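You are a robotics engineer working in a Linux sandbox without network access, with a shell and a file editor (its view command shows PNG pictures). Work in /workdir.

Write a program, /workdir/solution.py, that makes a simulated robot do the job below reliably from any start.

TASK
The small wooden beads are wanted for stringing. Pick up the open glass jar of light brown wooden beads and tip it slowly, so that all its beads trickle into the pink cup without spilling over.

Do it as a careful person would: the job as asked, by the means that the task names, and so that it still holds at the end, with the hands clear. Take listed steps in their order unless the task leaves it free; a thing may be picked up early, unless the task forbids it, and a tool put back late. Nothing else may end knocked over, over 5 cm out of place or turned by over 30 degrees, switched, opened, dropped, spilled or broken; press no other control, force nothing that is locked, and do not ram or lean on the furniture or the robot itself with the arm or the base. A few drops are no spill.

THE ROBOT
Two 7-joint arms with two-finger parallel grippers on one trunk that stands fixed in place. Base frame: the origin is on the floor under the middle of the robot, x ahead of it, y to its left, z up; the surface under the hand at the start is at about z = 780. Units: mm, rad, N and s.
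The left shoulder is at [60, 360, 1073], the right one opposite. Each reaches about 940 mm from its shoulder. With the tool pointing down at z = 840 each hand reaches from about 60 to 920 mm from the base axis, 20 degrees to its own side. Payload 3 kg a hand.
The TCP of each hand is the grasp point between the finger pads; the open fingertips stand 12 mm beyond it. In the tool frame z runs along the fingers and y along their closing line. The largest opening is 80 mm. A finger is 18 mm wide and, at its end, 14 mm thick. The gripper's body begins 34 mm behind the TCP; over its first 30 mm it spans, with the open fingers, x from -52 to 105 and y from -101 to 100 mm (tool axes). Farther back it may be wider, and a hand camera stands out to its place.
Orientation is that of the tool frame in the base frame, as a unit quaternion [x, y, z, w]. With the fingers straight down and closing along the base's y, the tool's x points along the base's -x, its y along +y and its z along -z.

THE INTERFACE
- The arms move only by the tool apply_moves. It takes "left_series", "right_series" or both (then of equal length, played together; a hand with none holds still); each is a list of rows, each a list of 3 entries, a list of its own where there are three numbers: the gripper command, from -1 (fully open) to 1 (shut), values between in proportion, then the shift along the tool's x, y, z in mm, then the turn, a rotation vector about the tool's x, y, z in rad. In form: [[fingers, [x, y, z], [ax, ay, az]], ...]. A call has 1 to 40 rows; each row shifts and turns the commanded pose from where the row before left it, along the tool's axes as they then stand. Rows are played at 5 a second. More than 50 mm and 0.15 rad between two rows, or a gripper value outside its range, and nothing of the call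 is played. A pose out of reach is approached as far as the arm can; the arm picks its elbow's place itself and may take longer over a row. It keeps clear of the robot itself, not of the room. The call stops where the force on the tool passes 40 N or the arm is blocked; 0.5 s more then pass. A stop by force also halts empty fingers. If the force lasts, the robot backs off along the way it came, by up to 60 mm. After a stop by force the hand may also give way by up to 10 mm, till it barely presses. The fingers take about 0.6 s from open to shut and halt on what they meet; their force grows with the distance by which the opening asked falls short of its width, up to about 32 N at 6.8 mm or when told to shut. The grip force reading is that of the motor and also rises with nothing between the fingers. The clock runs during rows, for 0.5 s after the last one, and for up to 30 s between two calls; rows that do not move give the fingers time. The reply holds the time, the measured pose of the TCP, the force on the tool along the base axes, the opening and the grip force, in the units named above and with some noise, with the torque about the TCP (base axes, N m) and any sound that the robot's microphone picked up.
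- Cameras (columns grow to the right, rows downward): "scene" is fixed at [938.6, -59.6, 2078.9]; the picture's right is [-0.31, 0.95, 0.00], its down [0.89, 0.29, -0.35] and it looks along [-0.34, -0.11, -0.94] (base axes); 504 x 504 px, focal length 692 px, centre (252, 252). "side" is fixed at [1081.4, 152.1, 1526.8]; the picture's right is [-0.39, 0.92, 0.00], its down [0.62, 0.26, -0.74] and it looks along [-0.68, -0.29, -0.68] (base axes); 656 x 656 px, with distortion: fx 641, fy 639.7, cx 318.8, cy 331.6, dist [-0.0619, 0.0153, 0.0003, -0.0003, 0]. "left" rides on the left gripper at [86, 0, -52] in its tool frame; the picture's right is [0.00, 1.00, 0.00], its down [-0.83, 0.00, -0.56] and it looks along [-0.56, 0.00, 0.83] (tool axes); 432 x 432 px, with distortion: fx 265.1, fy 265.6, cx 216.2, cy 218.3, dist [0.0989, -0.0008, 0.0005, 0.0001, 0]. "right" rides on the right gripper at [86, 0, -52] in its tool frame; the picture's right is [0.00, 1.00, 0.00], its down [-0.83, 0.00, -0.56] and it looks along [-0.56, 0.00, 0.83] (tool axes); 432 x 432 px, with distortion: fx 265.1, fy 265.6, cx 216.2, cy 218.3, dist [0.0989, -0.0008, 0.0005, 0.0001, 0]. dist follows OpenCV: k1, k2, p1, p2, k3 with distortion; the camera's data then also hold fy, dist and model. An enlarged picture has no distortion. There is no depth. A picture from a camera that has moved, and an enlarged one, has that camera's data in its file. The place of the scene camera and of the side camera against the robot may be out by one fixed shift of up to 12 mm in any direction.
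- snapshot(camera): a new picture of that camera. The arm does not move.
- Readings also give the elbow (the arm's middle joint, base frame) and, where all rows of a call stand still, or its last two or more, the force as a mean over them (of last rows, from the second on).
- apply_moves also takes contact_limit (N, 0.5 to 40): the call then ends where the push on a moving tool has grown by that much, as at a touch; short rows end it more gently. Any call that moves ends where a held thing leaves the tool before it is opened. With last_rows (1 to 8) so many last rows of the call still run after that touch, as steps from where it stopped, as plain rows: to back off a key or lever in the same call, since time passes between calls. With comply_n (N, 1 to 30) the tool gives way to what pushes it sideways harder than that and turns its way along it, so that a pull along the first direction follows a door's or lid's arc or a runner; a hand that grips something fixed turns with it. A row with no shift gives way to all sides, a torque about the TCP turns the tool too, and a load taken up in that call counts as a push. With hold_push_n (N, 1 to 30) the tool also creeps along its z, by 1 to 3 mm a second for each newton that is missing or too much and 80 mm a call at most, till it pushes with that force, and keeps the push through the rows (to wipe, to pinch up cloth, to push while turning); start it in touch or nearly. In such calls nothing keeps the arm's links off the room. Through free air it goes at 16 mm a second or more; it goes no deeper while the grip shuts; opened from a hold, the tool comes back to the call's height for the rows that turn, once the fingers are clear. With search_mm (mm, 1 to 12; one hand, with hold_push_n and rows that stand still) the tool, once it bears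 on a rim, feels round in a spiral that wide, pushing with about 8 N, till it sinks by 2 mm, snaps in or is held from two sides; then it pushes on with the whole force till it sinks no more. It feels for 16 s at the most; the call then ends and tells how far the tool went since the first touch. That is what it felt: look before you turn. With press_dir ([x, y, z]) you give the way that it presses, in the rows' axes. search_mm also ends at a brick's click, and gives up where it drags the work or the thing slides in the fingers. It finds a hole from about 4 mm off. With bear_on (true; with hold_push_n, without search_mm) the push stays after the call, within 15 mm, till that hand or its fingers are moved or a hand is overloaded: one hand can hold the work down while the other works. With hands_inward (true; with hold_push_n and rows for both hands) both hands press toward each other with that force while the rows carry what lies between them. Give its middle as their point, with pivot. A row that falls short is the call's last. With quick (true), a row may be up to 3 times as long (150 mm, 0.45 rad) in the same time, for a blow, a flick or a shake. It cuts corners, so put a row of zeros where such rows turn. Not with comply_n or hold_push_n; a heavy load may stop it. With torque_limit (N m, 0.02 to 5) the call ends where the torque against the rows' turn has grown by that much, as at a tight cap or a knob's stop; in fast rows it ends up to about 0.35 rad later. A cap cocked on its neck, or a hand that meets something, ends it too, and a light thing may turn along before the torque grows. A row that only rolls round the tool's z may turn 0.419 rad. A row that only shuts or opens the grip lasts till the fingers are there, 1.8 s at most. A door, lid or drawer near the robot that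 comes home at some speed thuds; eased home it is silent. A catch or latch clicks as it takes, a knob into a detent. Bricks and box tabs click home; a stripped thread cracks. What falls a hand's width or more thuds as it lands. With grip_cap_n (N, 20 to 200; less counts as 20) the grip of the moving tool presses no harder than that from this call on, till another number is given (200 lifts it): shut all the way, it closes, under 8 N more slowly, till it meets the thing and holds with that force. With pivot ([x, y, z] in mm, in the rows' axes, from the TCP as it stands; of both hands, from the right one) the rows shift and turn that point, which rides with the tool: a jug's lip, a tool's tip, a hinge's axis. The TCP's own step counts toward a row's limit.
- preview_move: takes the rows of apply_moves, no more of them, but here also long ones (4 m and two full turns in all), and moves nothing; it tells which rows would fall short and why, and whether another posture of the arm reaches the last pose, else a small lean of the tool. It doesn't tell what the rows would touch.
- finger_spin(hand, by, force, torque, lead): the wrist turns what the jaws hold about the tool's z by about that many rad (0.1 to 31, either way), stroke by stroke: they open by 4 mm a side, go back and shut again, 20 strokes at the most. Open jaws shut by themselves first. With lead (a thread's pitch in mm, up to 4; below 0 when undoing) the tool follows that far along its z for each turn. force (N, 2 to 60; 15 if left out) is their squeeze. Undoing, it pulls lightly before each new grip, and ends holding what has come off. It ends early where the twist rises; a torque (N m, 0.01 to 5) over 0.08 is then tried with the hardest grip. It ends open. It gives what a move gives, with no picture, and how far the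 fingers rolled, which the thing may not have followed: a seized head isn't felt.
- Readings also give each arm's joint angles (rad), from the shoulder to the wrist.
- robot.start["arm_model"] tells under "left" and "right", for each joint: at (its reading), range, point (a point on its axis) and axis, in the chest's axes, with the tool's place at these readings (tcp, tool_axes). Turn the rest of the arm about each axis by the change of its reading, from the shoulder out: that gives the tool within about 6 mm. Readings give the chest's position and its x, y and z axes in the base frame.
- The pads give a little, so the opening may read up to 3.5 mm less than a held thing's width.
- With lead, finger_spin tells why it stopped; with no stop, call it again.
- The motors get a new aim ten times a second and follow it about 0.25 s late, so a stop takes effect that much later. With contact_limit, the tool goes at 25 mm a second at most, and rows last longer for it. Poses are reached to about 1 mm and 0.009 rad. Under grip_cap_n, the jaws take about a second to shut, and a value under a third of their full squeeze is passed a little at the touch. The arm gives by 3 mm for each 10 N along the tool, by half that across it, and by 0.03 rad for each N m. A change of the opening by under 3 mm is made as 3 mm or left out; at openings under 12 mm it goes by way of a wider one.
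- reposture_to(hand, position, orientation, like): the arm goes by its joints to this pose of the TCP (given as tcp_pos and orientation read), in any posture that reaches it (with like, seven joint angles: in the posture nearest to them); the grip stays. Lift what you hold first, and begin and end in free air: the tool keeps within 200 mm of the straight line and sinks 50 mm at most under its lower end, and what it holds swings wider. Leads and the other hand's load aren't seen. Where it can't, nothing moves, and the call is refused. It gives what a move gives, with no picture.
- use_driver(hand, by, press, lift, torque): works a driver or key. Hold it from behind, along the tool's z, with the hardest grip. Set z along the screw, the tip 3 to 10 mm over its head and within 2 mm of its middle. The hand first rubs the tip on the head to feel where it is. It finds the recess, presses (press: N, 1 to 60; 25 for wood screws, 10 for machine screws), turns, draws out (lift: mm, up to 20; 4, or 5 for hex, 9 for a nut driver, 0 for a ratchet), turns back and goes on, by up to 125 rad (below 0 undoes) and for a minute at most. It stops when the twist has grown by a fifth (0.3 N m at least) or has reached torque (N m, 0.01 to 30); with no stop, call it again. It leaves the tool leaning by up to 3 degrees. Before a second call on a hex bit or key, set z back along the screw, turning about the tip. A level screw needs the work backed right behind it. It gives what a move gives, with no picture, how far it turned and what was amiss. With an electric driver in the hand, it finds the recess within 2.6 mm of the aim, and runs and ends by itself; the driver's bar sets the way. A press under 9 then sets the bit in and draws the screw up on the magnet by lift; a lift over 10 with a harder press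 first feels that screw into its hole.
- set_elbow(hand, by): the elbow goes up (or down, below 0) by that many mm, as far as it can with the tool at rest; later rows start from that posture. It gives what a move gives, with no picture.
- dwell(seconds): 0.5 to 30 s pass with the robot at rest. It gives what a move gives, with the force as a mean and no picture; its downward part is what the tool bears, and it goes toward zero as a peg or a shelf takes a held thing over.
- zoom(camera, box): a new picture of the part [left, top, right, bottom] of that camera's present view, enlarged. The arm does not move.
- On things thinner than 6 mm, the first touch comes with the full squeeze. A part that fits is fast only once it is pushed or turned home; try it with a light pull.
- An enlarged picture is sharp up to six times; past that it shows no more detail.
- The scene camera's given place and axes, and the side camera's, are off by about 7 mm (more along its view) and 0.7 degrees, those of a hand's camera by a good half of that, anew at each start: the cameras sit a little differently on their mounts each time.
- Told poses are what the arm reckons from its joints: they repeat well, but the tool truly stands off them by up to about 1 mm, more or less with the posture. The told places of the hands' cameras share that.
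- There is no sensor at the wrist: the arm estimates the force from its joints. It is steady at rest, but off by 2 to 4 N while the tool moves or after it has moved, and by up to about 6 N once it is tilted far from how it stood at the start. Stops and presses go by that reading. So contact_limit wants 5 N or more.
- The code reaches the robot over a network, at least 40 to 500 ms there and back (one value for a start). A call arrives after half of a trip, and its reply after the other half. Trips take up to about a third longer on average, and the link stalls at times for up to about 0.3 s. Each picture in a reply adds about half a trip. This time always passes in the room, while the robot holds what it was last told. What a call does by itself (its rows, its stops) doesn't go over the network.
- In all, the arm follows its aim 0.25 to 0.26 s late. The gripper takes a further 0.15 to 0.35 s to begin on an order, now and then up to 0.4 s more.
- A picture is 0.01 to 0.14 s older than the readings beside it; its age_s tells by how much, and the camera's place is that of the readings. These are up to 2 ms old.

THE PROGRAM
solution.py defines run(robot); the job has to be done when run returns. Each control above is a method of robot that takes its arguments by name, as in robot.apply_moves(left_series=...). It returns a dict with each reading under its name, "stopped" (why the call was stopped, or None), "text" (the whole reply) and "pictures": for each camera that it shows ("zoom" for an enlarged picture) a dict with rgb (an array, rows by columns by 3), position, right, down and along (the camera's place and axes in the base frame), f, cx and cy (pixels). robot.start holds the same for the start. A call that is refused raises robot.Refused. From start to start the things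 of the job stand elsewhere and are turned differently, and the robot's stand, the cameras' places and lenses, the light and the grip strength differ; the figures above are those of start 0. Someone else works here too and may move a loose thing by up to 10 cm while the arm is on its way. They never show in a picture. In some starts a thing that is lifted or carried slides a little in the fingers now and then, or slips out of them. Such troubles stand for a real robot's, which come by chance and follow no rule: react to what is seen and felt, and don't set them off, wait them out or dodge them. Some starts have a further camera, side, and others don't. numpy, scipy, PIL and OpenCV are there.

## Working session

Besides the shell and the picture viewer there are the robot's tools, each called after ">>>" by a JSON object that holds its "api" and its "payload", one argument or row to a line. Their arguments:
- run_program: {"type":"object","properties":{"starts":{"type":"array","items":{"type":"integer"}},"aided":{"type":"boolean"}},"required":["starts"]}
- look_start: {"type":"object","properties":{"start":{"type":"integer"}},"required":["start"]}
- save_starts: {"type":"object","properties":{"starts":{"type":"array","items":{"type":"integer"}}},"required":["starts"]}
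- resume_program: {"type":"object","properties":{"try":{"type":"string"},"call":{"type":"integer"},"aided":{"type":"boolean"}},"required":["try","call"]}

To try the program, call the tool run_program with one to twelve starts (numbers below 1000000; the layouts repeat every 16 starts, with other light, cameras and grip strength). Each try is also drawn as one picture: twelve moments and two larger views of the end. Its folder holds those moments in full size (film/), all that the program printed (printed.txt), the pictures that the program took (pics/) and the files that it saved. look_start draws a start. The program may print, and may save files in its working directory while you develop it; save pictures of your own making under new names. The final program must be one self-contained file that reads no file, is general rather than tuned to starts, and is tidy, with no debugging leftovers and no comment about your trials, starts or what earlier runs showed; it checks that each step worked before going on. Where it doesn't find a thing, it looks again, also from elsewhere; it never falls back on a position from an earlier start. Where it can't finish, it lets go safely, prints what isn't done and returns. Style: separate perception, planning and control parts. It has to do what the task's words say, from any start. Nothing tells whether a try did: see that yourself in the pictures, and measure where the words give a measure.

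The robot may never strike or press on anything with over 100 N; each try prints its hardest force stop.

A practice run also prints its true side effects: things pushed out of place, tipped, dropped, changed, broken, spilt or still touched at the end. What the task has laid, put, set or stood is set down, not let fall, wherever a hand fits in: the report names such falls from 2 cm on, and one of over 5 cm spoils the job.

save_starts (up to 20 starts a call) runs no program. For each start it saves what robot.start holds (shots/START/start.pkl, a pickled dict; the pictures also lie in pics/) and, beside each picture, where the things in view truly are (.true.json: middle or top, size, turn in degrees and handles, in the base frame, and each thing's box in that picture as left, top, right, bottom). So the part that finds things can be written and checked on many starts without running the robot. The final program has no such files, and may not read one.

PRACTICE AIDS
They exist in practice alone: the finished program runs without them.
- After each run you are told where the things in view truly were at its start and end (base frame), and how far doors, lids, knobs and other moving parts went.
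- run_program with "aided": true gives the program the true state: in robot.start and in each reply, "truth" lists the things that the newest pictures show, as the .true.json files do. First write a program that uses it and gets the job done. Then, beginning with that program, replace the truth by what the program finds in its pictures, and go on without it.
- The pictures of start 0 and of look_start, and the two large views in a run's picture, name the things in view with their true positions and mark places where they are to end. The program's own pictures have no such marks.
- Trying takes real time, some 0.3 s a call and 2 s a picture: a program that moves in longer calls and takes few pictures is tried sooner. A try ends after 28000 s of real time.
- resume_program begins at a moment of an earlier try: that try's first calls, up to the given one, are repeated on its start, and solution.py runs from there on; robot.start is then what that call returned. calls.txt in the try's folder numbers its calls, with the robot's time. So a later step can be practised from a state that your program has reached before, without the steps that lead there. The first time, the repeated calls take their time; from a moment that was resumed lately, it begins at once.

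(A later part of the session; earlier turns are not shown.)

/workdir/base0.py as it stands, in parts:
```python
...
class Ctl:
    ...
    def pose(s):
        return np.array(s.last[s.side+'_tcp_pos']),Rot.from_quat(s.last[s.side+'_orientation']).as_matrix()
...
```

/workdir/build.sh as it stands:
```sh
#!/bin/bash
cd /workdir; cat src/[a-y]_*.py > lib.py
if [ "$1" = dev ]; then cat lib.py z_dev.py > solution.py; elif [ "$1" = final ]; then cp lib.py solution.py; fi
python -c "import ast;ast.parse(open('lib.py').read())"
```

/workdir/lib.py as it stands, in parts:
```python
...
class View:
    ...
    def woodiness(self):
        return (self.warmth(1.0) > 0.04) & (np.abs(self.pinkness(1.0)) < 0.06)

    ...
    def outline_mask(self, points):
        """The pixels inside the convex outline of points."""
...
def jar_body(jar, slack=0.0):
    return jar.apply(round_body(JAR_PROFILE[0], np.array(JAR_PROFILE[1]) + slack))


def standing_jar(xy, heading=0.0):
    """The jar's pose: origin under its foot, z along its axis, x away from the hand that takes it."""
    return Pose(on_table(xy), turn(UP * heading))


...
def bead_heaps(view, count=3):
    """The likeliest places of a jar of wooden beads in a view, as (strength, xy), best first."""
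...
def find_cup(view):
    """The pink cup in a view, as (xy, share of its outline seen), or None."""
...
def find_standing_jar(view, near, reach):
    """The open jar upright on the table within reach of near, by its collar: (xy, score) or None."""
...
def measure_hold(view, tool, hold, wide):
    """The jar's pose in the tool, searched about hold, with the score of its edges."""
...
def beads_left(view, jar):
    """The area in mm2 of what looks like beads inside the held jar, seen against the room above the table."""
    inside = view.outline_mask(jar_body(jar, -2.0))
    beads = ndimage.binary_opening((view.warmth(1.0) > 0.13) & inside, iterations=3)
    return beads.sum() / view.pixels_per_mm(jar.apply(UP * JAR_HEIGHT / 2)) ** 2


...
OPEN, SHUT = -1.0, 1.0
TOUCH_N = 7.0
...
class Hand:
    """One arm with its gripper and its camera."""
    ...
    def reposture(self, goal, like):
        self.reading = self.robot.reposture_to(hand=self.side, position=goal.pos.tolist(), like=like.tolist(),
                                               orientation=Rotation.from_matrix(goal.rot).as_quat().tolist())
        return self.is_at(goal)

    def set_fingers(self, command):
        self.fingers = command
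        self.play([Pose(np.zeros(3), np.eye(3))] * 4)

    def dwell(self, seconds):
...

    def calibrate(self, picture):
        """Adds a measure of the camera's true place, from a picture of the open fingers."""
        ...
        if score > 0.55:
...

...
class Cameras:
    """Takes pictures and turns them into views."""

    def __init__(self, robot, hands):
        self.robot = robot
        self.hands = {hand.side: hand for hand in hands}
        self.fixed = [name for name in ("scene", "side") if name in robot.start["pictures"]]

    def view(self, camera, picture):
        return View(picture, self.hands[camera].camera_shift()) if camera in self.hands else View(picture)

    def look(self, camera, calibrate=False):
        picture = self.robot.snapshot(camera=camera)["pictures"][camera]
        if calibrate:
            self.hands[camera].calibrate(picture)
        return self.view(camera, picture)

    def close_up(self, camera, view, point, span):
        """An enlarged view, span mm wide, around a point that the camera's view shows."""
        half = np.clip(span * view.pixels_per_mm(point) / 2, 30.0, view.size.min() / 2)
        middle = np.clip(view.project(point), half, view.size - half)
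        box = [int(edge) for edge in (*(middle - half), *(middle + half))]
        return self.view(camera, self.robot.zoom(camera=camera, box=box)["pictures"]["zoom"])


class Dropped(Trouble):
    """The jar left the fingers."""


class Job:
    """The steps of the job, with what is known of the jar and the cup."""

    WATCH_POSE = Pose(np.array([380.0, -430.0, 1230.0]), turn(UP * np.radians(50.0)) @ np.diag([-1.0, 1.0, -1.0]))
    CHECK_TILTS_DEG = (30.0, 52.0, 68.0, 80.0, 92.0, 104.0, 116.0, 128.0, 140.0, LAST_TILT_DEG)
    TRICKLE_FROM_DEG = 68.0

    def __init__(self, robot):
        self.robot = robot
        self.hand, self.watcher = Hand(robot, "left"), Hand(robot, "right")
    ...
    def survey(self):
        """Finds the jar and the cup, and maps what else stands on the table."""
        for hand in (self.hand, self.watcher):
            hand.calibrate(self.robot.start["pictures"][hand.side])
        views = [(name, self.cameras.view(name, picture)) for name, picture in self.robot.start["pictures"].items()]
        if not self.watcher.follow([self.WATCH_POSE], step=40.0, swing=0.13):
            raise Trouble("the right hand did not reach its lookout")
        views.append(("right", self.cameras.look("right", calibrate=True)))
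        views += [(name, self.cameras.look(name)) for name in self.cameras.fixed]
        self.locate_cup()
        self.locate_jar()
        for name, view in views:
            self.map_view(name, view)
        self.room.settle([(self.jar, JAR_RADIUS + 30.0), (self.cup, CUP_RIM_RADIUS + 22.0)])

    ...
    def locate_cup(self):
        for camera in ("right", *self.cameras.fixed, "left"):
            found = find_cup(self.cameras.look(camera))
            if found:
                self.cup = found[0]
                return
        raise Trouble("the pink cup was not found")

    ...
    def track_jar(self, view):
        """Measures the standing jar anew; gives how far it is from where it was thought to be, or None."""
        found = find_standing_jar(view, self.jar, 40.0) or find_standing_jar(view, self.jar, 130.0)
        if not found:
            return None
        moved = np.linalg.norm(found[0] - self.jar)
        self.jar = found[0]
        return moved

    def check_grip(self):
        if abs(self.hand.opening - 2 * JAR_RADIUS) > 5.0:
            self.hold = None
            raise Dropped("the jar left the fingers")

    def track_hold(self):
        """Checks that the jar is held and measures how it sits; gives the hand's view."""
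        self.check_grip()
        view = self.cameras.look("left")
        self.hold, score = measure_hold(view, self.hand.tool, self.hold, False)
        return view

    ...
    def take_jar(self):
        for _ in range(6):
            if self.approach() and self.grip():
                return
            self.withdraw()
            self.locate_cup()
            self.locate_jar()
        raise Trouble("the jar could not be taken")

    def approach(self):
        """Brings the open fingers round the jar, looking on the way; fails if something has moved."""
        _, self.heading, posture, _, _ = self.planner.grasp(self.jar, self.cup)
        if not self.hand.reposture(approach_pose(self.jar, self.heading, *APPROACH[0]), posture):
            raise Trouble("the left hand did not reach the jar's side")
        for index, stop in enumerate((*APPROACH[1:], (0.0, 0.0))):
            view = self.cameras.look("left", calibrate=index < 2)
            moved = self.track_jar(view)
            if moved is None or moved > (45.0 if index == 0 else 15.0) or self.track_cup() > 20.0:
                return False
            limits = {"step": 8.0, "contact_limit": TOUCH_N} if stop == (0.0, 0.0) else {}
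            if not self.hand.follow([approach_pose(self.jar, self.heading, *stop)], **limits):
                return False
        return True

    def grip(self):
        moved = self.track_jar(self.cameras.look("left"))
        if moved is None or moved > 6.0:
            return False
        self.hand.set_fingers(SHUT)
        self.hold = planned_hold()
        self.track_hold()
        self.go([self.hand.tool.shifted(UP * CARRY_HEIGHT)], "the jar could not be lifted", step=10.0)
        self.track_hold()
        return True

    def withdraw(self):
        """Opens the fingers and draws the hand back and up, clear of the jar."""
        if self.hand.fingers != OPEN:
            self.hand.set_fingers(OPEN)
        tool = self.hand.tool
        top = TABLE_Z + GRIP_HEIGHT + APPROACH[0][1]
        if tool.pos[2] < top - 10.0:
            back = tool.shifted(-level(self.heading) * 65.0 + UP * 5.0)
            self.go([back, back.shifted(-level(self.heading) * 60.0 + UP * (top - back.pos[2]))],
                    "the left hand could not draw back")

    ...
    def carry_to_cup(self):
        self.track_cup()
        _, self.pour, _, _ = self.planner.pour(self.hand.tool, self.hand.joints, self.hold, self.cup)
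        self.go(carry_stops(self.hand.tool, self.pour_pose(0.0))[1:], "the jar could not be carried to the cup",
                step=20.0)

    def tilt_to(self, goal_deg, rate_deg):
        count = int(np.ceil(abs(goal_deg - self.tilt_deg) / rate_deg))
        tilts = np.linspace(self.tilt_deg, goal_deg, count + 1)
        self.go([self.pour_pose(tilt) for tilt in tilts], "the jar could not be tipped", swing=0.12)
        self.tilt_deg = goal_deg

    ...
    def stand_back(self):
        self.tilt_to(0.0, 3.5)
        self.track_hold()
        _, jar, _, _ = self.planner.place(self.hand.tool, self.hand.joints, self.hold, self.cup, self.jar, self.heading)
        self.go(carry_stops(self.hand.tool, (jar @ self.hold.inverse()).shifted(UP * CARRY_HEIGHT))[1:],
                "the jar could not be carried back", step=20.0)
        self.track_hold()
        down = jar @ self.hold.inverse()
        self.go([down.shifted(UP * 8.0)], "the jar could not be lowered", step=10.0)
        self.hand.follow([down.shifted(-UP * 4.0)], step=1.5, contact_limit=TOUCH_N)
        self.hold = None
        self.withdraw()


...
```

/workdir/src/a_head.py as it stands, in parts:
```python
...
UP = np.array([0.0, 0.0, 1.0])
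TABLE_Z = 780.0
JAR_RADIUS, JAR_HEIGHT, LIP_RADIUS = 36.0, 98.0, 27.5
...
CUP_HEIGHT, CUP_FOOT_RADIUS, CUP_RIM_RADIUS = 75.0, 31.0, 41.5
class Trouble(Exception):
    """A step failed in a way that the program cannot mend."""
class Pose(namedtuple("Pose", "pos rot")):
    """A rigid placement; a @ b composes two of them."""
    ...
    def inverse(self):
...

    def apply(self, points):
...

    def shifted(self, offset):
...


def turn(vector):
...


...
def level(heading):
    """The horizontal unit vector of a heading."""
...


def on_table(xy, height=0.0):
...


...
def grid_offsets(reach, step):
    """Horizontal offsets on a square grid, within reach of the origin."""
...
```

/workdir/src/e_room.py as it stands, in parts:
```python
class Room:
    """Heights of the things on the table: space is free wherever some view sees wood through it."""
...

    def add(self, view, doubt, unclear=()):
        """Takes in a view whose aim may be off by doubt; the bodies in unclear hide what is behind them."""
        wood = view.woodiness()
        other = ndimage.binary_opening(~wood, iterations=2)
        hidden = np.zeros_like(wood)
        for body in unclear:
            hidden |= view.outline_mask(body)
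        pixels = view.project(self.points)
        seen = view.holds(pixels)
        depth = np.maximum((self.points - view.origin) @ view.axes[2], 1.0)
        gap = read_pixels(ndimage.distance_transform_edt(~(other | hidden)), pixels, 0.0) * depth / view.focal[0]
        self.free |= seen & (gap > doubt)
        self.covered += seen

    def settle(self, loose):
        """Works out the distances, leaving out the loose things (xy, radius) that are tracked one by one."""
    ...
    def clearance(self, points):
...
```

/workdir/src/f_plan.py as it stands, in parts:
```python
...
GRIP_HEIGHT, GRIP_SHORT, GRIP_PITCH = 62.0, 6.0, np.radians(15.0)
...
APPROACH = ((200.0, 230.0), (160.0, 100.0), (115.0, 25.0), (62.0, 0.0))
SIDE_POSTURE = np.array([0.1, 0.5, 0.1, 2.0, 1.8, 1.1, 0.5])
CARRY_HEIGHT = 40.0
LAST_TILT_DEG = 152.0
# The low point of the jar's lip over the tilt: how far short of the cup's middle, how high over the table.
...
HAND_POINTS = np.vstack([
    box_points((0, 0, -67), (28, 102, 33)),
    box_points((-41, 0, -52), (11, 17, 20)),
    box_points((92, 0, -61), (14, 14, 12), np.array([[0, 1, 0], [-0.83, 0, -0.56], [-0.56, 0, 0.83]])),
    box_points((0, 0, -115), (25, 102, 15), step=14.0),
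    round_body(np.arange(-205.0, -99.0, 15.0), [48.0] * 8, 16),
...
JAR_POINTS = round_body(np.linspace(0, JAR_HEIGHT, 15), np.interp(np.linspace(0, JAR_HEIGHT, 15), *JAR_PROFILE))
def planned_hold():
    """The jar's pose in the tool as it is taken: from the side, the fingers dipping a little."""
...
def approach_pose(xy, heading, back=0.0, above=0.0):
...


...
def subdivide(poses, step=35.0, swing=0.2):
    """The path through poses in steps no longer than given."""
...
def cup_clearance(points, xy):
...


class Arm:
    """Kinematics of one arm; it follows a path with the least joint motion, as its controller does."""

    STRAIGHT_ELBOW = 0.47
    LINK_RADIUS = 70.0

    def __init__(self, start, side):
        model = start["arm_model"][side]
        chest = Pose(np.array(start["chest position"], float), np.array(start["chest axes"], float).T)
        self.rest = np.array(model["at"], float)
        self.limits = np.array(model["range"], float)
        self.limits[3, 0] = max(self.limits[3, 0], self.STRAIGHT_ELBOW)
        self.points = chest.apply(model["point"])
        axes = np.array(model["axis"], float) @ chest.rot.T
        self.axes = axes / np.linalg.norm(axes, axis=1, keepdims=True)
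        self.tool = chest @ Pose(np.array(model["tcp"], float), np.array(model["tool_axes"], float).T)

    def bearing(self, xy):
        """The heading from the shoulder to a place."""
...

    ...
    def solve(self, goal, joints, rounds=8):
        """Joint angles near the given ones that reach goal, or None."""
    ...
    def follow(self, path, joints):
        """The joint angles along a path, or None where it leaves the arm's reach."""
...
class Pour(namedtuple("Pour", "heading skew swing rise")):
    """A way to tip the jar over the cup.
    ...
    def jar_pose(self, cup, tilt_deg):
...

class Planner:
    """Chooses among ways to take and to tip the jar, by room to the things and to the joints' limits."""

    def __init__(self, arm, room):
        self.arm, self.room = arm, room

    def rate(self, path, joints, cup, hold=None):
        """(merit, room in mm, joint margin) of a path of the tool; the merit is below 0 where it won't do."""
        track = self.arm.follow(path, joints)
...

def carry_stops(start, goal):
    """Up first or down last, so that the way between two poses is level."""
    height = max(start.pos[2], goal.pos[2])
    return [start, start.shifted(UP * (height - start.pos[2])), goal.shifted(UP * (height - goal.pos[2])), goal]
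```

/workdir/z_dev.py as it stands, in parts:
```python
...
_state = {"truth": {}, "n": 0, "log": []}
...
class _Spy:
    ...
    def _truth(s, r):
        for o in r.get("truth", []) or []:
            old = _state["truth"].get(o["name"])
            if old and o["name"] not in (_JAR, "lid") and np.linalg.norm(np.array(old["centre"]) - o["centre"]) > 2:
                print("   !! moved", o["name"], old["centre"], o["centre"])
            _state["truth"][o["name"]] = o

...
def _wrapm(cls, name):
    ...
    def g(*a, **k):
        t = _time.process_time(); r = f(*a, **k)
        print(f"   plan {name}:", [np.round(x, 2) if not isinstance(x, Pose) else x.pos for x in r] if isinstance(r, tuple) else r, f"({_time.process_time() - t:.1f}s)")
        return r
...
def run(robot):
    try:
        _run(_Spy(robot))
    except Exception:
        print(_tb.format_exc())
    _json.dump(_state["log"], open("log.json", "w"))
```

```bash
cd /workdir && python - <<'EOF'
s=open('src/f_plan.py').read()
s=s.replace('''    STRAIGHT_ELBOW = 0.47
''','''    STRAIGHT_ELBOW, STRAIGHT_WRIST = 0.47, 0.0
''')
s=s.replace('''        self.limits[3, 0] = max(self.limits[3, 0], self.STRAIGHT_ELBOW)
''','''        self.limits[3, 0], self.limits[5, 0] = self.STRAIGHT_ELBOW, self.STRAIGHT_WRIST
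''')
s=s.replace("LAST_TILT_DEG = 152.0","LAST_TILT_DEG = 150.0")
i=s.index("class Planner:");j=s.index("def carry_stops")
s=s[:i]+'''def carry_stops(start, goal):
    """Up first or down last, so that the way between two poses is level."""
    height = max(start.pos[2], goal.pos[2])
    return [start, start.shifted(UP * (height - start.pos[2])), goal.shifted(UP * (height - goal.pos[2])), goal]


class Planner:
    """Chooses among ways to take, tip and stand the jar, by room to the things and to the joints' limits."""

    GOOD_MERIT = 4.0

    def __init__(self, arm, room):
        self.arm, self.room = arm, room

    def rate(self, stops, joints, cup, hold=None):
        """The merit, 0 to 5, of a path of the tool; 0 where it won't do."""
        path = subdivide(stops)
        shape = HAND_POINTS if hold is None else np.vstack([HAND_POINTS, hold.apply(JAR_POINTS)])
        points = np.array([pose.apply(shape) for pose in path])
        known = min(cup_clearance(points, cup).min() + (0.0 if hold is None else 6.0),
                    points[:, :len(HAND_POINTS), 2].min() - TABLE_Z + 12.0)
        track = self.arm.follow(path, joints) if known > 10.0 else None
        if track is None:
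            return 0.0
        spine = np.array([self.arm.spine(joints) for joints in track[::2]])
        known = min(known, cup_clearance(spine, cup).min() - Arm.LINK_RADIUS)
        margin = self.arm.margin(track)
        if known < 10.0 or margin < 0.08:
            return 0.0
        mapped = self.room.clearance(points[:, ::3])
        room = min(mapped.min(), self.room.clearance(spine).min() - Arm.LINK_RADIUS)
        self.note = (round(known), round(room), round(margin, 2))
        return (min(known / 20.0, 1.0) + 2.0 * np.clip(room / 25.0, 0.0, 1.0) + min(margin / 0.4, 1.0)
                + np.exp(-200.0 * (mapped < 5.0).mean()))

    def grasp(self, jar, cup):
        """The hand's heading for taking the jar, and the arm's posture at the first look."""
        options = []
        for offset_deg in np.arange(-100.0, -9.0, 5.0):
            heading = self.arm.bearing(jar) + np.radians(offset_deg)
            stops = [approach_pose(jar, heading, *stop) for stop in (*APPROACH, (0.0, 0.0), (0.0, CARRY_HEIGHT))]
            posture = self.arm.solve(stops[0], SIDE_POSTURE, rounds=60)
            if posture is not None:
                merit = self.rate(stops, posture, cup) * (1.0 - abs(offset_deg + 42.0) / 1000.0)
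                options.append((merit, (heading, posture), self.note))
        return self.best(options, "there is no way to take the jar from the side")

    def pour(self, tool, joints, hold, cup):
        """A way to carry the held jar to the cup and tip it."""
        options = []
        for rise in (0.0, 45.0, 90.0):
            for offset, skew, swing in itertools.product((-20, -35, -50, -65, -80), (-25, -35, -45, -55, -65),
                                                         (-10, -35, -60, -85, -110)):
                pour = Pour(self.arm.bearing(cup) + np.radians(offset), np.radians(skew), np.radians(swing), rise)
                tilts = [pour.jar_pose(cup, tilt) @ hold.inverse() for tilt in np.linspace(0.0, LAST_TILT_DEG, 20)]
                merit = self.rate(carry_stops(tool, tilts[0]) + tilts[1:], joints, cup, hold)
                options.append((merit * (1.0 - (rise + abs(skew + 45) - swing / 10) / 1000.0), pour, self.note))
            if max(option[0] for option in options) > self.GOOD_MERIT:
                break
        return self.best(options, "there is no way to tip the jar over the cup")

    def place(self, tool, joints, hold, cup, home):
        """The jar's pose on the table, as near to its pose at home as there is room."""
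        options = []
        for offset in sorted(grid_offsets(90.0, 22.0), key=np.linalg.norm):
            for veer in np.radians([0.0, -15.0, 15.0]):
                jar = Pose(home.pos + offset, turn(UP * veer) @ home.rot)
                down = jar @ hold.inverse()
                merit = self.rate(carry_stops(tool, down.shifted(UP * CARRY_HEIGHT)) + [down], joints, cup, hold)
                options.append((merit * (1.0 - np.linalg.norm(offset) / 200.0 - abs(veer) / 3.0), jar, self.note))
            if max(option[0] for option in options) > self.GOOD_MERIT / 2:
                break
        return self.best(options, "there is no room to stand the jar back")

    note = None

    @staticmethod
    def best(options, complaint):
        merit, choice, note = max(options, key=lambda option: option[0], default=(0.0, None, None))
        print("   merit", round(merit, 2), note)
        if merit <= 0.0:
            raise Trouble(complaint)
        return choice
'''
open('src/f_plan.py','w').write(s)

s=open('z_dev.py').read()
s=s.replace('''if old and o["name"] not in (_JAR, "lid") and np''','''if old and o["name"] != "lid" and not o["name"].endswith("bead") and (o["name"] != _JAR or _state.get("last", s.start)["left_gripper_width"] > 77) and np''')
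s=s.replace('''[np.round(x, 2) if not isinstance(x, Pose) else x.pos for x in r] if isinstance(r, tuple) else r''','''r.pos if isinstance(r, Pose) else np.degrees(r[:3]).round().tolist() + [r[3]] if isinstance(r, Pour) else np.degrees(r[0]).round()''')
s=s.replace('''    except Exception:
        print(_tb.format_exc())''','''    except Exception:
        print(_tb.format_exc())
    print("END" + " " * 1500)''')
open('z_dev.py','w').write(s)
EOF
cat > src/h_job.py <<'EOF'


class Dropped(Trouble):
    """The jar left the fingers."""


class Job:
    """The steps of the job, with what is known of the jar and the cup."""

    LOOKOUT = Pose(np.array([380.0, -430.0, 1230.0]), turn(UP * np.radians(50.0)) @ np.diag([-1.0, 1.0, -1.0]))
    CHECK_TILTS_DEG = (30.0, 52.0, 68.0, 80.0, 92.0, 104.0, 116.0, 128.0, 140.0, LAST_TILT_DEG)
    TRICKLE_FROM_DEG = 68.0
    MOVED = 15.0

    def __init__(self, robot):
        self.robot = robot
        self.hand, self.watcher = Hand(robot, "left"), Hand(robot, "right")
        self.cameras = Cameras(robot, (self.hand, self.watcher))
        self.room = Room()
        self.planner = Planner(Arm(robot.start, "left"), self.room)
        self.jar = self.cup = None  # where they stand
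        self.home = None  # the jar's pose where it was first taken
        self.hold = None  # the jar's pose in the tool, while it is held
        self.pour, self.pour_cup, self.tilt_deg = None, None, 0.0
        self.poured = self.emptied = False

    def do(self):
        self.survey()
        for _ in range(5):
            try:
                self.take_jar()
                if not self.poured:
                    self.empty_jar()
                self.stand_back()
                break
            except Dropped:
                print("The jar slipped out of the fingers; looking for it.")
                self.withdraw()
                self.locate_jar()
        else:
            raise Trouble("the jar keeps slipping out of the fingers")
        self.check_end()

    # Looking

    def survey(self):
        """Finds the jar and the cup, and maps what else stands on the table."""
        for hand in (self.hand, self.watcher):
            hand.calibrate(self.robot.start["pictures"][hand.side])
        views = [(name, self.cameras.view(name, picture)) for name, picture in self.robot.start["pictures"].items()]
        if not self.watcher.follow([self.LOOKOUT], step=40.0, swing=0.13):
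            raise Trouble("the right hand did not reach its lookout")
        views.append(("right", self.cameras.look("right", calibrate=True)))
        views += [(name, self.cameras.look(name)) for name in self.cameras.fixed]
        self.locate_cup()
        self.locate_jar()
        for name, view in views:
            self.map_view(name, view)

    def map_view(self, camera, view):
        self.room.add(view, 18.0 if camera in self.cameras.fixed else 8.0, jar_body(standing_jar(self.jar), 15.0))
        self.room.settle([(self.jar, JAR_RADIUS + 30.0), (self.cup, CUP_RIM_RADIUS + 22.0)])

    def locate_cup(self):
        for camera in ("right", *self.cameras.fixed, "left"):
            found = find_cup(self.cameras.look(camera))
            if found:
                self.cup = found[0]
                return
        raise Trouble("the pink cup was not found")

    def locate_jar(self):
        if self.jar is not None and self.track_jar(self.cameras.look("left")) is not None:
            return
        for camera in (*self.cameras.fixed, "right", "left"):
            view = self.cameras.look(camera)
            for _, heap in bead_heaps(view):
                if np.linalg.norm(heap - self.cup) > CUP_RIM_RADIUS + 15.0:
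                    close_up = self.cameras.close_up(camera, view, on_table(heap, 70.0), 220.0)
                    found = find_standing_jar(close_up, heap, 55.0)
                    if found:
                        self.jar = found[0]
                        return
        raise Trouble("the open jar was not found standing on the table")

    def track_cup(self, view=None):
        """Looks for the cup, with the left hand's view if that shows it; tells whether it has been moved."""
        found = find_cup(view) if view else None
        precise = bool(found) and found[1] >= 0.5
        if not precise:
            found = find_cup(self.cameras.look("right"))
        moved = bool(found) and np.linalg.norm(found[0] - self.cup) > self.MOVED
        if moved or (precise and self.tilt_deg < 100.0):
            self.cup = found[0]
        return moved

    def track_jar(self, view):
        """Measures the standing jar anew; gives how far it is from where it was thought to be, or None."""
        found = find_standing_jar(view, self.jar, 140.0)
        if not found:
            return None
        moved = np.linalg.norm(found[0] - self.jar)
        self.jar = found[0]
        return moved

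    def check_grip(self):
        if self.hold is not None and ("left the tool" in str(self.hand.reading["stopped"])
                                      or abs(self.hand.opening - 2 * JAR_RADIUS) > 6.0):
            self.jar, self.hold = (self.hand.tool @ self.hold).pos[:2], None
            raise Dropped("the jar left the fingers")

    def track_hold(self):
        """Checks that the jar is held and measures how it sits; gives the hand's view."""
        self.check_grip()
        view = self.cameras.look("left")
        hold, score = measure_hold(view, self.hand.tool, self.hold, wide=False)
        if score < 0.33:
            hold, score = measure_hold(view, self.hand.tool, self.hold, wide=True)
        if score > 0.28:
            self.hold = hold
        return view

    # Moving

    def go(self, stops, complaint, **options):
        reached = self.hand.follow(stops, **options)
        self.check_grip()
        if not reached:
            raise Trouble(complaint)

    def take_jar(self):
        for _ in range(6):
            if self.approach() and self.grip():
                return
            self.withdraw()
            self.locate_cup()
            self.locate_jar()
        raise Trouble("the jar could not be taken")

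    def approach(self):
        """Brings the open fingers round the jar, looking on the way; fails if something has been moved."""
        heading, posture = self.planner.grasp(self.jar, self.cup)
        if not self.hand.reposture(approach_pose(self.jar, heading, *APPROACH[0]), posture):
            raise Trouble("the left hand did not reach the jar's side")
        for index, stop in enumerate((*APPROACH[1:], (0.0, 0.0))):
            view = self.cameras.look("left", calibrate=index < 2 and self.home is None)
            moved = self.track_jar(view)
            if moved is None or moved > (3 * self.MOVED if index == 0 else self.MOVED) or self.track_cup():
                return False
            if index < 2:
                self.map_view("left", view)
            limits = {"step": 8.0, "contact_limit": TOUCH_N} if stop == (0.0, 0.0) else {}
            if not self.hand.follow([approach_pose(self.jar, heading, *stop)], **limits):
                return False
        moved = self.track_jar(self.cameras.look("left"))
        self.heading = heading
        return moved is not None and moved < 6.0

    def grip(self):
        """Shuts the fingers on the jar and lifts it a little; fails if they don't meet it."""
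        self.hand.set_fingers(SHUT)
        if abs(self.hand.opening - 2 * JAR_RADIUS) > 4.0:
            return False
        self.home = self.home or standing_jar(self.jar, self.heading)
        self.hold = planned_hold()
        self.track_hold()
        self.go([self.hand.tool.shifted(UP * CARRY_HEIGHT)], "the jar could not be lifted", step=8.0)
        self.track_hold()
        return True

    def withdraw(self):
        """Opens the fingers and draws the hand back and up, clear of the jar."""
        self.hold = None
        if self.hand.fingers != OPEN:
            self.hand.set_fingers(OPEN)
        tool = self.hand.tool
        away = -tool.rot[:, 2] * [1.0, 1.0, 0.0] if self.tilt_deg < 20.0 else np.zeros(3)
        rise = TABLE_Z + GRIP_HEIGHT + APPROACH[0][1] - tool.pos[2]
        self.tilt_deg = 0.0
        if rise > 10.0:
            self.go([tool.shifted(away * 65.0 + UP * 5.0), tool.shifted(away * 170.0 + UP * rise)],
                    "the left hand could not draw back")

    def pour_pose(self, tilt_deg):
        return self.pour.jar_pose(self.pour_cup, tilt_deg) @ self.hold.inverse()

    def tilt_to(self, goal_deg, rate_deg):
        """Tips the jar by rate_deg a row."""
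        tilts = np.linspace(self.tilt_deg, goal_deg, int(np.ceil(abs(goal_deg - self.tilt_deg) / rate_deg)) + 1)
        self.tilt_deg = goal_deg
        self.go([self.pour_pose(tilt) for tilt in tilts], "the jar could not be tipped", step=12.0, swing=0.12)

    def empty_jar(self):
        for _ in range(5):
            self.track_cup()
            self.pour = self.planner.pour(self.hand.tool, self.hand.joints, self.hold, self.cup)
            self.pour_cup = self.cup
            if self.track_cup():
                continue
            self.go(carry_stops(self.hand.tool, self.pour_pose(0.0))[1:], "the jar could not be carried to the cup",
                    step=16.0)
            self.poured = self.trickle()
            self.tilt_to(0.0, 3.0)
            self.track_hold()
            if self.poured:
                return
        raise Trouble("the cup does not stay in its place")

    def trickle(self):
        """Tips the jar in stages until it is empty; breaks off if the cup has been moved."""
        for tilt_deg in self.CHECK_TILTS_DEG:
            if self.track_cup(self.track_hold()):
                return False
            self.pour_cup = self.cup
            self.tilt_to(tilt_deg, 2.0 if tilt_deg <= self.TRICKLE_FROM_DEG else 0.8)
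        for _ in range(3):
            self.hand.dwell(1.5)
            self.emptied = beads_left(self.track_hold(), self.hand.tool @ self.hold) < 20.0
            if self.emptied:
                break
            self.tilt_to(LAST_TILT_DEG - 20.0, 2.0)
            self.tilt_to(LAST_TILT_DEG, 2.0)
        return True

    def stand_back(self):
        """Stands the jar where it was taken and lets go."""
        self.track_cup()
        jar = self.planner.place(self.hand.tool, self.hand.joints, self.hold, self.cup, self.home)
        above = (jar @ self.hold.inverse()).shifted(UP * CARRY_HEIGHT)
        self.go(carry_stops(self.hand.tool, above)[1:], "the jar could not be carried back", step=16.0)
        self.set_down(jar)

    def set_down(self, jar):
        self.track_hold()
        self.go([(jar @ self.hold.inverse()).shifted(UP * 10.0)], "the jar could not be lowered", step=8.0)
        self.track_hold()
        down = jar @ self.hold.inverse()
        for _ in range(3):
            self.hand.follow([down.shifted(-UP * 3.0)], step=1.5, contact_limit=TOUCH_N)
            self.check_grip()
            if self.hand.tool.pos[2] < down.pos[2] + 2.5:
                break
        self.jar = jar.pos[:2]
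        self.withdraw()

    def check_end(self):
        if not self.emptied:
            raise Trouble("some beads seem to be left in the jar")
        if self.track_jar(self.cameras.look("left")) is None:
            raise Trouble("the emptied jar is not seen standing on the table")
        self.cameras.look("right")

    def give_up(self):
        """Stands a held jar on the table and clears the hand, as far as that can be done."""
        if self.hold is not None:
            if self.tilt_deg > 0.0:
                self.tilt_to(0.0, 3.0)
            self.stand_back()
        else:
            self.withdraw()


def run(robot):
    job = Job(robot)
    try:
        job.do()
        print("Done: the beads are in the pink cup and the empty jar stands on the table.")
    except (Trouble, robot.Refused) as trouble:
        print(f"Not done: {trouble}.")
        try:
            job.give_up()
        except (Trouble, robot.Refused) as further:
            print(f"The hand could not be cleared: {further}.")
EOF
python - <<'EOF'
s=open('/workdir/src/e_room.py').read()
s=s.replace('''    def add(self, view, doubt, unclear=()):
        """Takes in a view whose aim may be off by doubt; the bodies in unclear hide what is behind them."""
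        wood = view.woodiness()
        other = ndimage.binary_opening(~wood, iterations=2)
        hidden = np.zeros_like(wood)
        for body in unclear:
            hidden |= view.outline_mask(body)
''','''    def add(self, view, doubt, jar):
        """Takes in a view whose aim may be off by doubt; the jar's points mark beads that could pass for the table."""
        other = ndimage.binary_opening(~view.woodiness(), iterations=2) | view.outline_mask(jar)
''').replace("~(other | hidden)","~other")
open('/workdir/src/e_room.py','w').write(s)
EOF
./build.sh dev && python -c "import solution"
```

```text
(no output)
```

>>> {"api": "run_program", "payload": {
  "starts": [0,1,2,3,4,5],
  "aided": true
}}

```text
start 0: the program ran to its end; ended at 126 s after 66 calls; force stops 0; side effects: none; picture: runs/007_start0/film.png
truly, at the start (base frame, mm): jar of wooden beads middle [818.0, -88.0, 829.0], turned -148.0 degrees; weighing cup middle [541.0, -251.0, 818.0], turned -90.0 degrees; lid middle [693.0, -318.0, 874.0], turned -135.0 degrees; jar of turquoise glass beads middle [693.0, -318.0, 829.0], turned -135.0 degrees; water jug middle [753.0, -470.0, 852.0], turned -45.0 degrees
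truly, at the end (base frame, mm): jar of wooden beads middle [813.0, -89.0, 829.0], turned -150.0 degrees; weighing cup middle [541.0, -251.0, 818.0], turned -90.0 degrees; start key of the ultrasonic cleaner middle [879.0, -158.0, 831.0], slid to -0.0 (shut 0.0, open 2.0); bead scale tare button middle [964.0, -31.0, 803.0], slid to -0.0 (shut 0.0, open 2.0); lid middle [743.0, -233.0, 787.0], turned -135.0 degrees; lid of the ultrasonic cleaner middle [947.0, -225.0, 890.0], turned to -0.0 degrees (shut 0.0, open 102.0); lid middle [693.0, -318.0, 874.0], turned -135.0 degrees; ultrasonic cleaner middle [938.0, -216.0, 833.0], turned -135.0 degrees; jar of turquoise glass beads middle [693.0, -318.0, 829.0], turned -135.0 degrees
truly, parts that move: start key of the ultrasonic cleaner slides from 0 (shut) to 2 (open) mm: -0 at the start, -0 to -0 on the way, -0 at the end; bead scale tare button slides from 0 (shut) to 2 (open) mm: -0 at the start, -0 to -0 on the way, -0 at the end; lid of the ultrasonic cleaner turns from 0 (shut) to 102 (open) degrees: -0 at the start, -0 to -0 on the way, -0 at the end
tool changed by as much as was asked; the commanded pose now lies on the row's line, as far along as the tool got L=[814.7, -82.9, 842.2] F=[-0.3, 5.4, 0.1] w=70.8 g=32.0 q=[0.471, 1.189, 0.073, 0.995, 2.239, 0.469, 0.667] ["stopped in row 5 (left hand): the force on the tool changed by as much as was asked; the commanded pose now lies on the row's line, as far along as the tool got"]
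   !! moved banded hank of black cord [1250.0, 17.0, 794.0] [1250.0, 17.0, 809.0]
   !! moved banded hank of black cord [1250.0, 17.0, 809.0] [1250.0, 17.0, 794.0]
#63 apply_moves t=121.7 stop=None L=[814.6, -83.0, 842.1] F=[0.0, 5.6, -0.5] w=80.0 g=0.1 q=[0.475, 1.189, 0.072, 0.991, 2.222, 0.459, 0.691] 
#64 apply_moves t=125.0 stop=None L=[712.0, 46.1, 1071.8] F=[0.9, 3.4, 0.6] w=80.0 g=0.0 q=[0.248, 0.316, 0.173, 1.89, 2.121, 0.539, 0.756] 
   [65] find_standing_jar: reach 140.0 [816.  -88.4] score 0.51 err [3.  0.6] (0.3s)
Done: the beads are in the pink cup and the empty jar stands on the table.
END

start 1: the program ran to its end; ended at 176 s after 91 calls; force stops 0; side effects: none; picture: runs/007_start1/film.png
truly, at the start (base frame, mm): jar of wooden beads middle [782.0, 178.0, 829.0], turned 86.0 degrees; weighing cup middle [666.0, -105.0, 818.0], turned -46.0 degrees; lid middle [658.0, -283.0, 874.0], turned -135.0 degrees; jar of turquoise glass beads middle [658.0, -283.0, 829.0], turned -135.0 degrees; lid middle [707.0, -198.0, 787.0], turned -135.0 degrees; water jug middle [718.0, -435.0, 852.0], turned -45.0 degrees; lid of the ultrasonic cleaner middle [911.0, -190.0, 890.0], turned to -0.0 degrees (shut 0.0, open 102.0); start key of the ultrasonic cleaner middle [844.0, -122.0, 831.0], slid to -0.0 (shut 0.0, open 2.0); ultrasonic cleaner middle [902.0, -181.0, 833.0], turned -135.0 degrees
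truly, at the end (base frame, mm): jar of wooden beads middle [787.0, 174.0, 829.0], turned 86.0 degrees; weighing cup middle [666.0, -105.0, 818.0], turned -46.0 degrees
truly, parts that move: lid of the ultrasonic cleaner turns from 0 (shut) to 102 (open) degrees: -0 at the start, -0 to -0 on the way, -0 at the end; start key of the ultrasonic cleaner slides from 0 (shut) to 2 (open) mm: -0 at the start, -0 to -0 on the way, -0 at the end; bead scale tare button slides from 0 (shut) to 2 (open) mm: -0 at the start, -0 to -0 on the way, -0 at the end
ide [0.1 0.1 2.1] pivot 1.4 tilt 0.3 true tilt 6 err(tool) [-1.5  0.9  0.4] (0.8s)
#87 apply_moves t=170.9 stop=stopped in row 10 (left hand): the force on the tool changed by as much as was asked; the commanded pose now lies on the row's line, as far along as the tool got L=[777.6, 183.7, 843.9] F=[1.7, 2.8, 0.3] w=69.2 g=24.3 q=[0.079, 0.785, 0.056, 1.733, 2.133, 0.843, 0.513] ["stopped in row 10 (left hand): the force on the tool changed by as much as was asked; the commanded pose now lies on the row's line, as far along as the tool got"]
#88 apply_moves t=172.6 stop=None L=[777.6, 183.7, 843.9] F=[1.9, 2.8, 0.0] w=80.0 g=0.1 q=[0.079, 0.785, 0.056, 1.733, 2.133, 0.843, 0.513] 
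#89 apply_moves t=175.8 stop=None L=[671.9, 307.6, 1071.3] F=[2.7, 1.6, -1.1] w=80.0 g=0.0 q=[-0.082, 0.068, -0.01, 2.239, 1.784, 0.92, 0.853] 
   [90] find_standing_jar: reach 140.0 [785.6 173.9] score 0.64 err [-1.4 -0.1] (0.3s)
Done: the beads are in the pink cup and the empty jar stands on the table.
END

start 2: the program ran to its end; ended at 127 s after 64 calls; force stops 0; side effects: none; picture: runs/007_start2/film.png
truly, at the start (base frame, mm): jar of wooden beads middle [776.0, 214.0, 829.0], turned -46.0 degrees; weighing cup middle [506.0, -101.0, 818.0], turned 49.0 degrees; lid middle [693.0, -247.0, 874.0], turned -135.0 degrees; jar of turquoise glass beads middle [693.0, -247.0, 829.0], turned -135.0 degrees; water jug middle [753.0, -400.0, 852.0], turned -45.0 degrees; lid middle [742.0, -163.0, 787.0], turned -135.0 degrees
truly, at the end (base frame, mm): jar of wooden beads middle [776.0, 214.0, 829.0], turned -51.0 degrees; weighing cup middle [506.0, -101.0, 818.0], turned 49.0 degrees
truly, parts that move: bead scale tare button slides from 0 (shut) to 2 (open) mm: -0 at the start, -0 to -0 on the way, -0 at the end; start key of the ultrasonic cleaner slides from 0 (shut) to 2 (open) mm: -0 at the start, -0 to -0 on the way, -0 at the end; lid of the ultrasonic cleaner turns from 0 (shut) to 102 (open) degrees: -0 at the start, -0 to -0 on the way, -0 at the end
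.3  0.   1.4] pivot 1.8 tilt 0.6 true tilt 1 err(tool) [ 0.9 -0.4 -0.7] (1.0s)
#60 apply_moves t=120.6 stop=stopped in row 9 (left hand): the force on the tool changed by as much as was asked; the commanded pose now lies on the row's line, as far along as the tool got L=[770.4, 218.7, 843.3] F=[-2.0, -0.3, -1.0] w=69.1 g=23.2 q=[0.061, 0.73, 0.061, 1.82, 2.396, 0.773, 0.377] ["stopped in row 9 (left hand): the force on the tool changed by as much as was asked; the commanded pose now lies on the row's line, as far along as the tool got"]
#61 apply_moves t=122.5 stop=None L=[770.3, 219.8, 843.4] F=[-2.4, 0.3, -0.4] w=79.9 g=0.1 q=[0.061, 0.728, 0.059, 1.822, 2.395, 0.775, 0.377] 
#62 apply_moves t=125.8 stop=None L=[638.8, 316.2, 1071.2] F=[-1.9, -0.5, -3.1] w=79.9 g=0.1 q=[-0.068, -0.066, 0.031, 2.386, 2.037, 0.73, 0.759] 
   [63] find_standing_jar: reach 140.0 [777.5 213. ] score 0.67 err [ 1.5 -1. ] (0.3s)
Done: the beads are in the pink cup and the empty jar stands on the table.
END

start 3: the program ran to its end; ended at 118 s after 64 calls; force stops 0; side effects: none; picture: runs/007_start3/film.png
truly, at the start (base frame, mm): jar of wooden beads middle [846.0, 88.0, 829.0], turned 37.0 degrees; weighing cup middle [522.0, -105.0, 818.0], turned -60.0 degrees; lid middle [693.0, -247.0, 874.0], turned -135.0 degrees; jar of turquoise glass beads middle [693.0, -247.0, 829.0], turned -135.0 degrees
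truly, at the end (base frame, mm): jar of wooden beads middle [847.0, 86.0, 829.0], turned 32.0 degrees; weighing cup middle [522.0, -105.0, 818.0], turned -60.0 degrees; bead scale tare button middle [964.0, 40.0, 803.0], slid to -0.0 (shut 0.0, open 2.0); start key of the ultrasonic cleaner middle [879.0, -87.0, 831.0], slid to -0.0 (shut 0.0, open 2.0)
truly, parts that move: bead scale tare button slides from 0 (shut) to 2 (open) mm: -0 at the start, -0 to -0 on the way, -0 at the end; start key of the ultrasonic cleaner slides from 0 (shut) to 2 (open) mm: -0 at the start, -0 to -0 on the way, -0 at the end; lid of the ultrasonic cleaner turns from 0 (shut) to 102 (open) degrees: -0 at the start, -0 to -0 on the way, -0 at the end
as far along as the tool got L=[841.8, 91.4, 846.0] F=[-0.7, -0.2, 1.6] w=69.1 g=40.4 q=[0.22, 0.991, 0.099, 1.328, 2.248, 0.56, 0.578] ["stopped in row 9 (left hand): the force on the tool changed by as much as was asked; the commanded pose now lies on the row's line, as far along as the tool got"]
   !! moved banded hank of black cord [1264.0, 103.0, 809.0] [1250.0, 88.0, 809.0]
   !! moved banded hank of black cord [1250.0, 88.0, 809.0] [1250.0, 88.0, 794.0]
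   !! moved banded hank of black cord [1250.0, 88.0, 794.0] [1264.0, 103.0, 809.0]
#61 apply_moves t=114.6 stop=None L=[840.8, 91.4, 846.2] F=[-1.2, -0.1, 0.0] w=79.9 g=0.0 q=[0.22, 0.988, 0.099, 1.333, 2.251, 0.562, 0.574] 
#62 apply_moves t=117.8 stop=None L=[722.0, 202.3, 1071.2] F=[-1.7, 0.7, 0.3] w=79.9 g=0.0 q=[0.035, 0.199, 0.138, 2.049, 2.026, 0.62, 0.806] 
   [63] find_standing_jar: reach 140.0 [845.5  86.2] score 0.71 err [-1.5  0.2] (0.3s)
Done: the beads are in the pink cup and the empty jar stands on the table.
END

start 4: the program ran to its end; ended at 211 s after 88 calls; force stops 0; side effects: none; picture: runs/007_start4/film.png
truly, at the start (base frame, mm): jar of wooden beads middle [658.0, 174.0, 829.0], turned 162.0 degrees; weighing cup middle [453.0, -106.0, 818.0], turned 1.0 degrees; lid middle [587.0, -283.0, 874.0], turned -135.0 degrees; jar of turquoise glass beads middle [587.0, -283.0, 829.0], turned -135.0 degrees; lid middle [636.0, -198.0, 787.0], turned -135.0 degrees; water jug middle [647.0, -435.0, 852.0], turned -45.0 degrees; start key of the ultrasonic cleaner middle [773.0, -122.0, 831.0], slid to -0.0 (shut 0.0, open 2.0); lid of the ultrasonic cleaner middle [841.0, -190.0, 890.0], turned to -0.0 degrees (shut 0.0, open 102.0)
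truly, at the end (base frame, mm): jar of wooden beads middle [657.0, 175.0, 829.0], turned 163.0 degrees; weighing cup middle [453.0, -106.0, 818.0], turned 1.0 degrees; lid middle [587.0, -283.0, 874.0], turned -135.0 degrees
truly, parts that move: start key of the ultrasonic cleaner slides from 0 (shut) to 2 (open) mm: -0 at the start, -0 to -0 on the way, -0 at the end; lid of the ultrasonic cleaner turns from 0 (shut) to 102 (open) degrees: -0 at the start, -0 to -0 on the way, -0 at the end; bead scale tare button slides from 0 (shut) to 2 (open) mm: -0 at the start, -0 to -0 on the way, -0 at the end
de [-5.3  0.6  2.6] pivot 2.3 tilt 0.3 true tilt 1 err(tool) [-0.1  0.1  0.1] (0.8s)
#84 apply_moves t=203.8 stop=stopped in row 9 (left hand): the force on the tool changed by as much as was asked; the commanded pose now lies on the row's line, as far along as the tool got L=[653.9, 180.8, 847.4] F=[1.6, 1.1, 0.5] w=69.2 g=27.8 q=[0.01, 0.574, 0.082, 2.117, 1.951, 1.026, 0.419] ["stopped in row 9 (left hand): the force on the tool changed by as much as was asked; the commanded pose now lies on the row's line, as far along as the tool got"]
#85 apply_moves t=205.7 stop=None L=[654.0, 180.8, 847.5] F=[2.1, 0.9, -0.4] w=80.0 g=0.0 q=[0.012, 0.571, 0.08, 2.117, 1.948, 1.018, 0.424] 
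#86 apply_moves t=209.2 stop=None L=[578.0, 324.7, 1070.3] F=[1.8, 0.7, 1.1] w=80.0 g=0.0 q=[-0.173, -0.093, -0.068, 2.431, 1.506, 1.18, 0.853] 
   [87] find_standing_jar: reach 140.0 [656.9 174. ] score 0.74 err [-0.1 -1. ] (0.3s)
Done: the beads are in the pink cup and the empty jar stands on the table.
END

start 5: the program ran to its end; ended at 126 s after 63 calls; force stops 0; side effects: none; picture: runs/007_start5/film.png
truly, at the start (base frame, mm): jar of wooden beads middle [608.0, 91.0, 829.0], turned 151.0 degrees; weighing cup middle [623.0, -67.0, 818.0], turned -48.0 degrees; lid middle [622.0, -247.0, 874.0], turned -135.0 degrees; jar of turquoise glass beads middle [622.0, -247.0, 829.0], turned -135.0 degrees; water jug middle [682.0, -400.0, 852.0], turned -45.0 degrees; lid middle [672.0, -163.0, 787.0], turned -135.0 degrees; lid of the ultrasonic cleaner middle [876.0, -155.0, 890.0], turned to -0.0 degrees (shut 0.0, open 102.0)
truly, at the end (base frame, mm): jar of wooden beads middle [608.0, 90.0, 829.0], turned 151.0 degrees; weighing cup middle [623.0, -67.0, 818.0], turned -49.0 degrees; bead scale tare button middle [894.0, 40.0, 803.0], slid to -0.0 (shut 0.0, open 2.0)
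truly, parts that move: lid of the ultrasonic cleaner turns from 0 (shut) to 102 (open) degrees: -0 at the start, -0 to -0 on the way, -0 at the end; bead scale tare button slides from 0 (shut) to 2 (open) mm: -0 at the start, -0 to -0 on the way, -0 at the end; start key of the ultrasonic cleaner slides from 0 (shut) to 2 (open) mm: -0 at the start, -0 to -0 on the way, -0 at the end
 [-0.6  0.  -1.3] pivot -0.8 tilt 0.3 true tilt 1 err(tool) [-0.1 -0.2 -0.6] (1.0s)
#59 apply_moves t=120.0 stop=stopped in row 9 (left hand): the force on the tool changed by as much as was asked; the commanded pose now lies on the row's line, as far along as the tool got L=[608.8, 95.6, 842.4] F=[0.5, -0.5, 1.5] w=70.4 g=23.0 q=[0.031, 0.728, 0.129, 1.887, 1.372, 1.297, 0.559] ["stopped in row 9 (left hand): the force on the tool changed by as much as was asked; the commanded pose now lies on the row's line, as far along as the tool got"]
#60 apply_moves t=121.7 stop=None L=[608.8, 95.6, 842.5] F=[0.2, 0.5, 1.1] w=80.1 g=0.0 q=[0.031, 0.728, 0.129, 1.887, 1.372, 1.297, 0.559] 
#61 apply_moves t=124.9 stop=None L=[633.3, 259.3, 1071.2] F=[-0.3, -0.6, 0.2] w=80.1 g=0.1 q=[-0.187, 0.353, 0.014, 1.859, 1.169, 1.669, 0.874] 
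   [62] find_standing_jar: reach 140.0 [606.3  90.5] score 0.70 err [-1.7  0.5] (0.3s)
Done: the beads are in the pink cup and the empty jar stands on the table.
END
```

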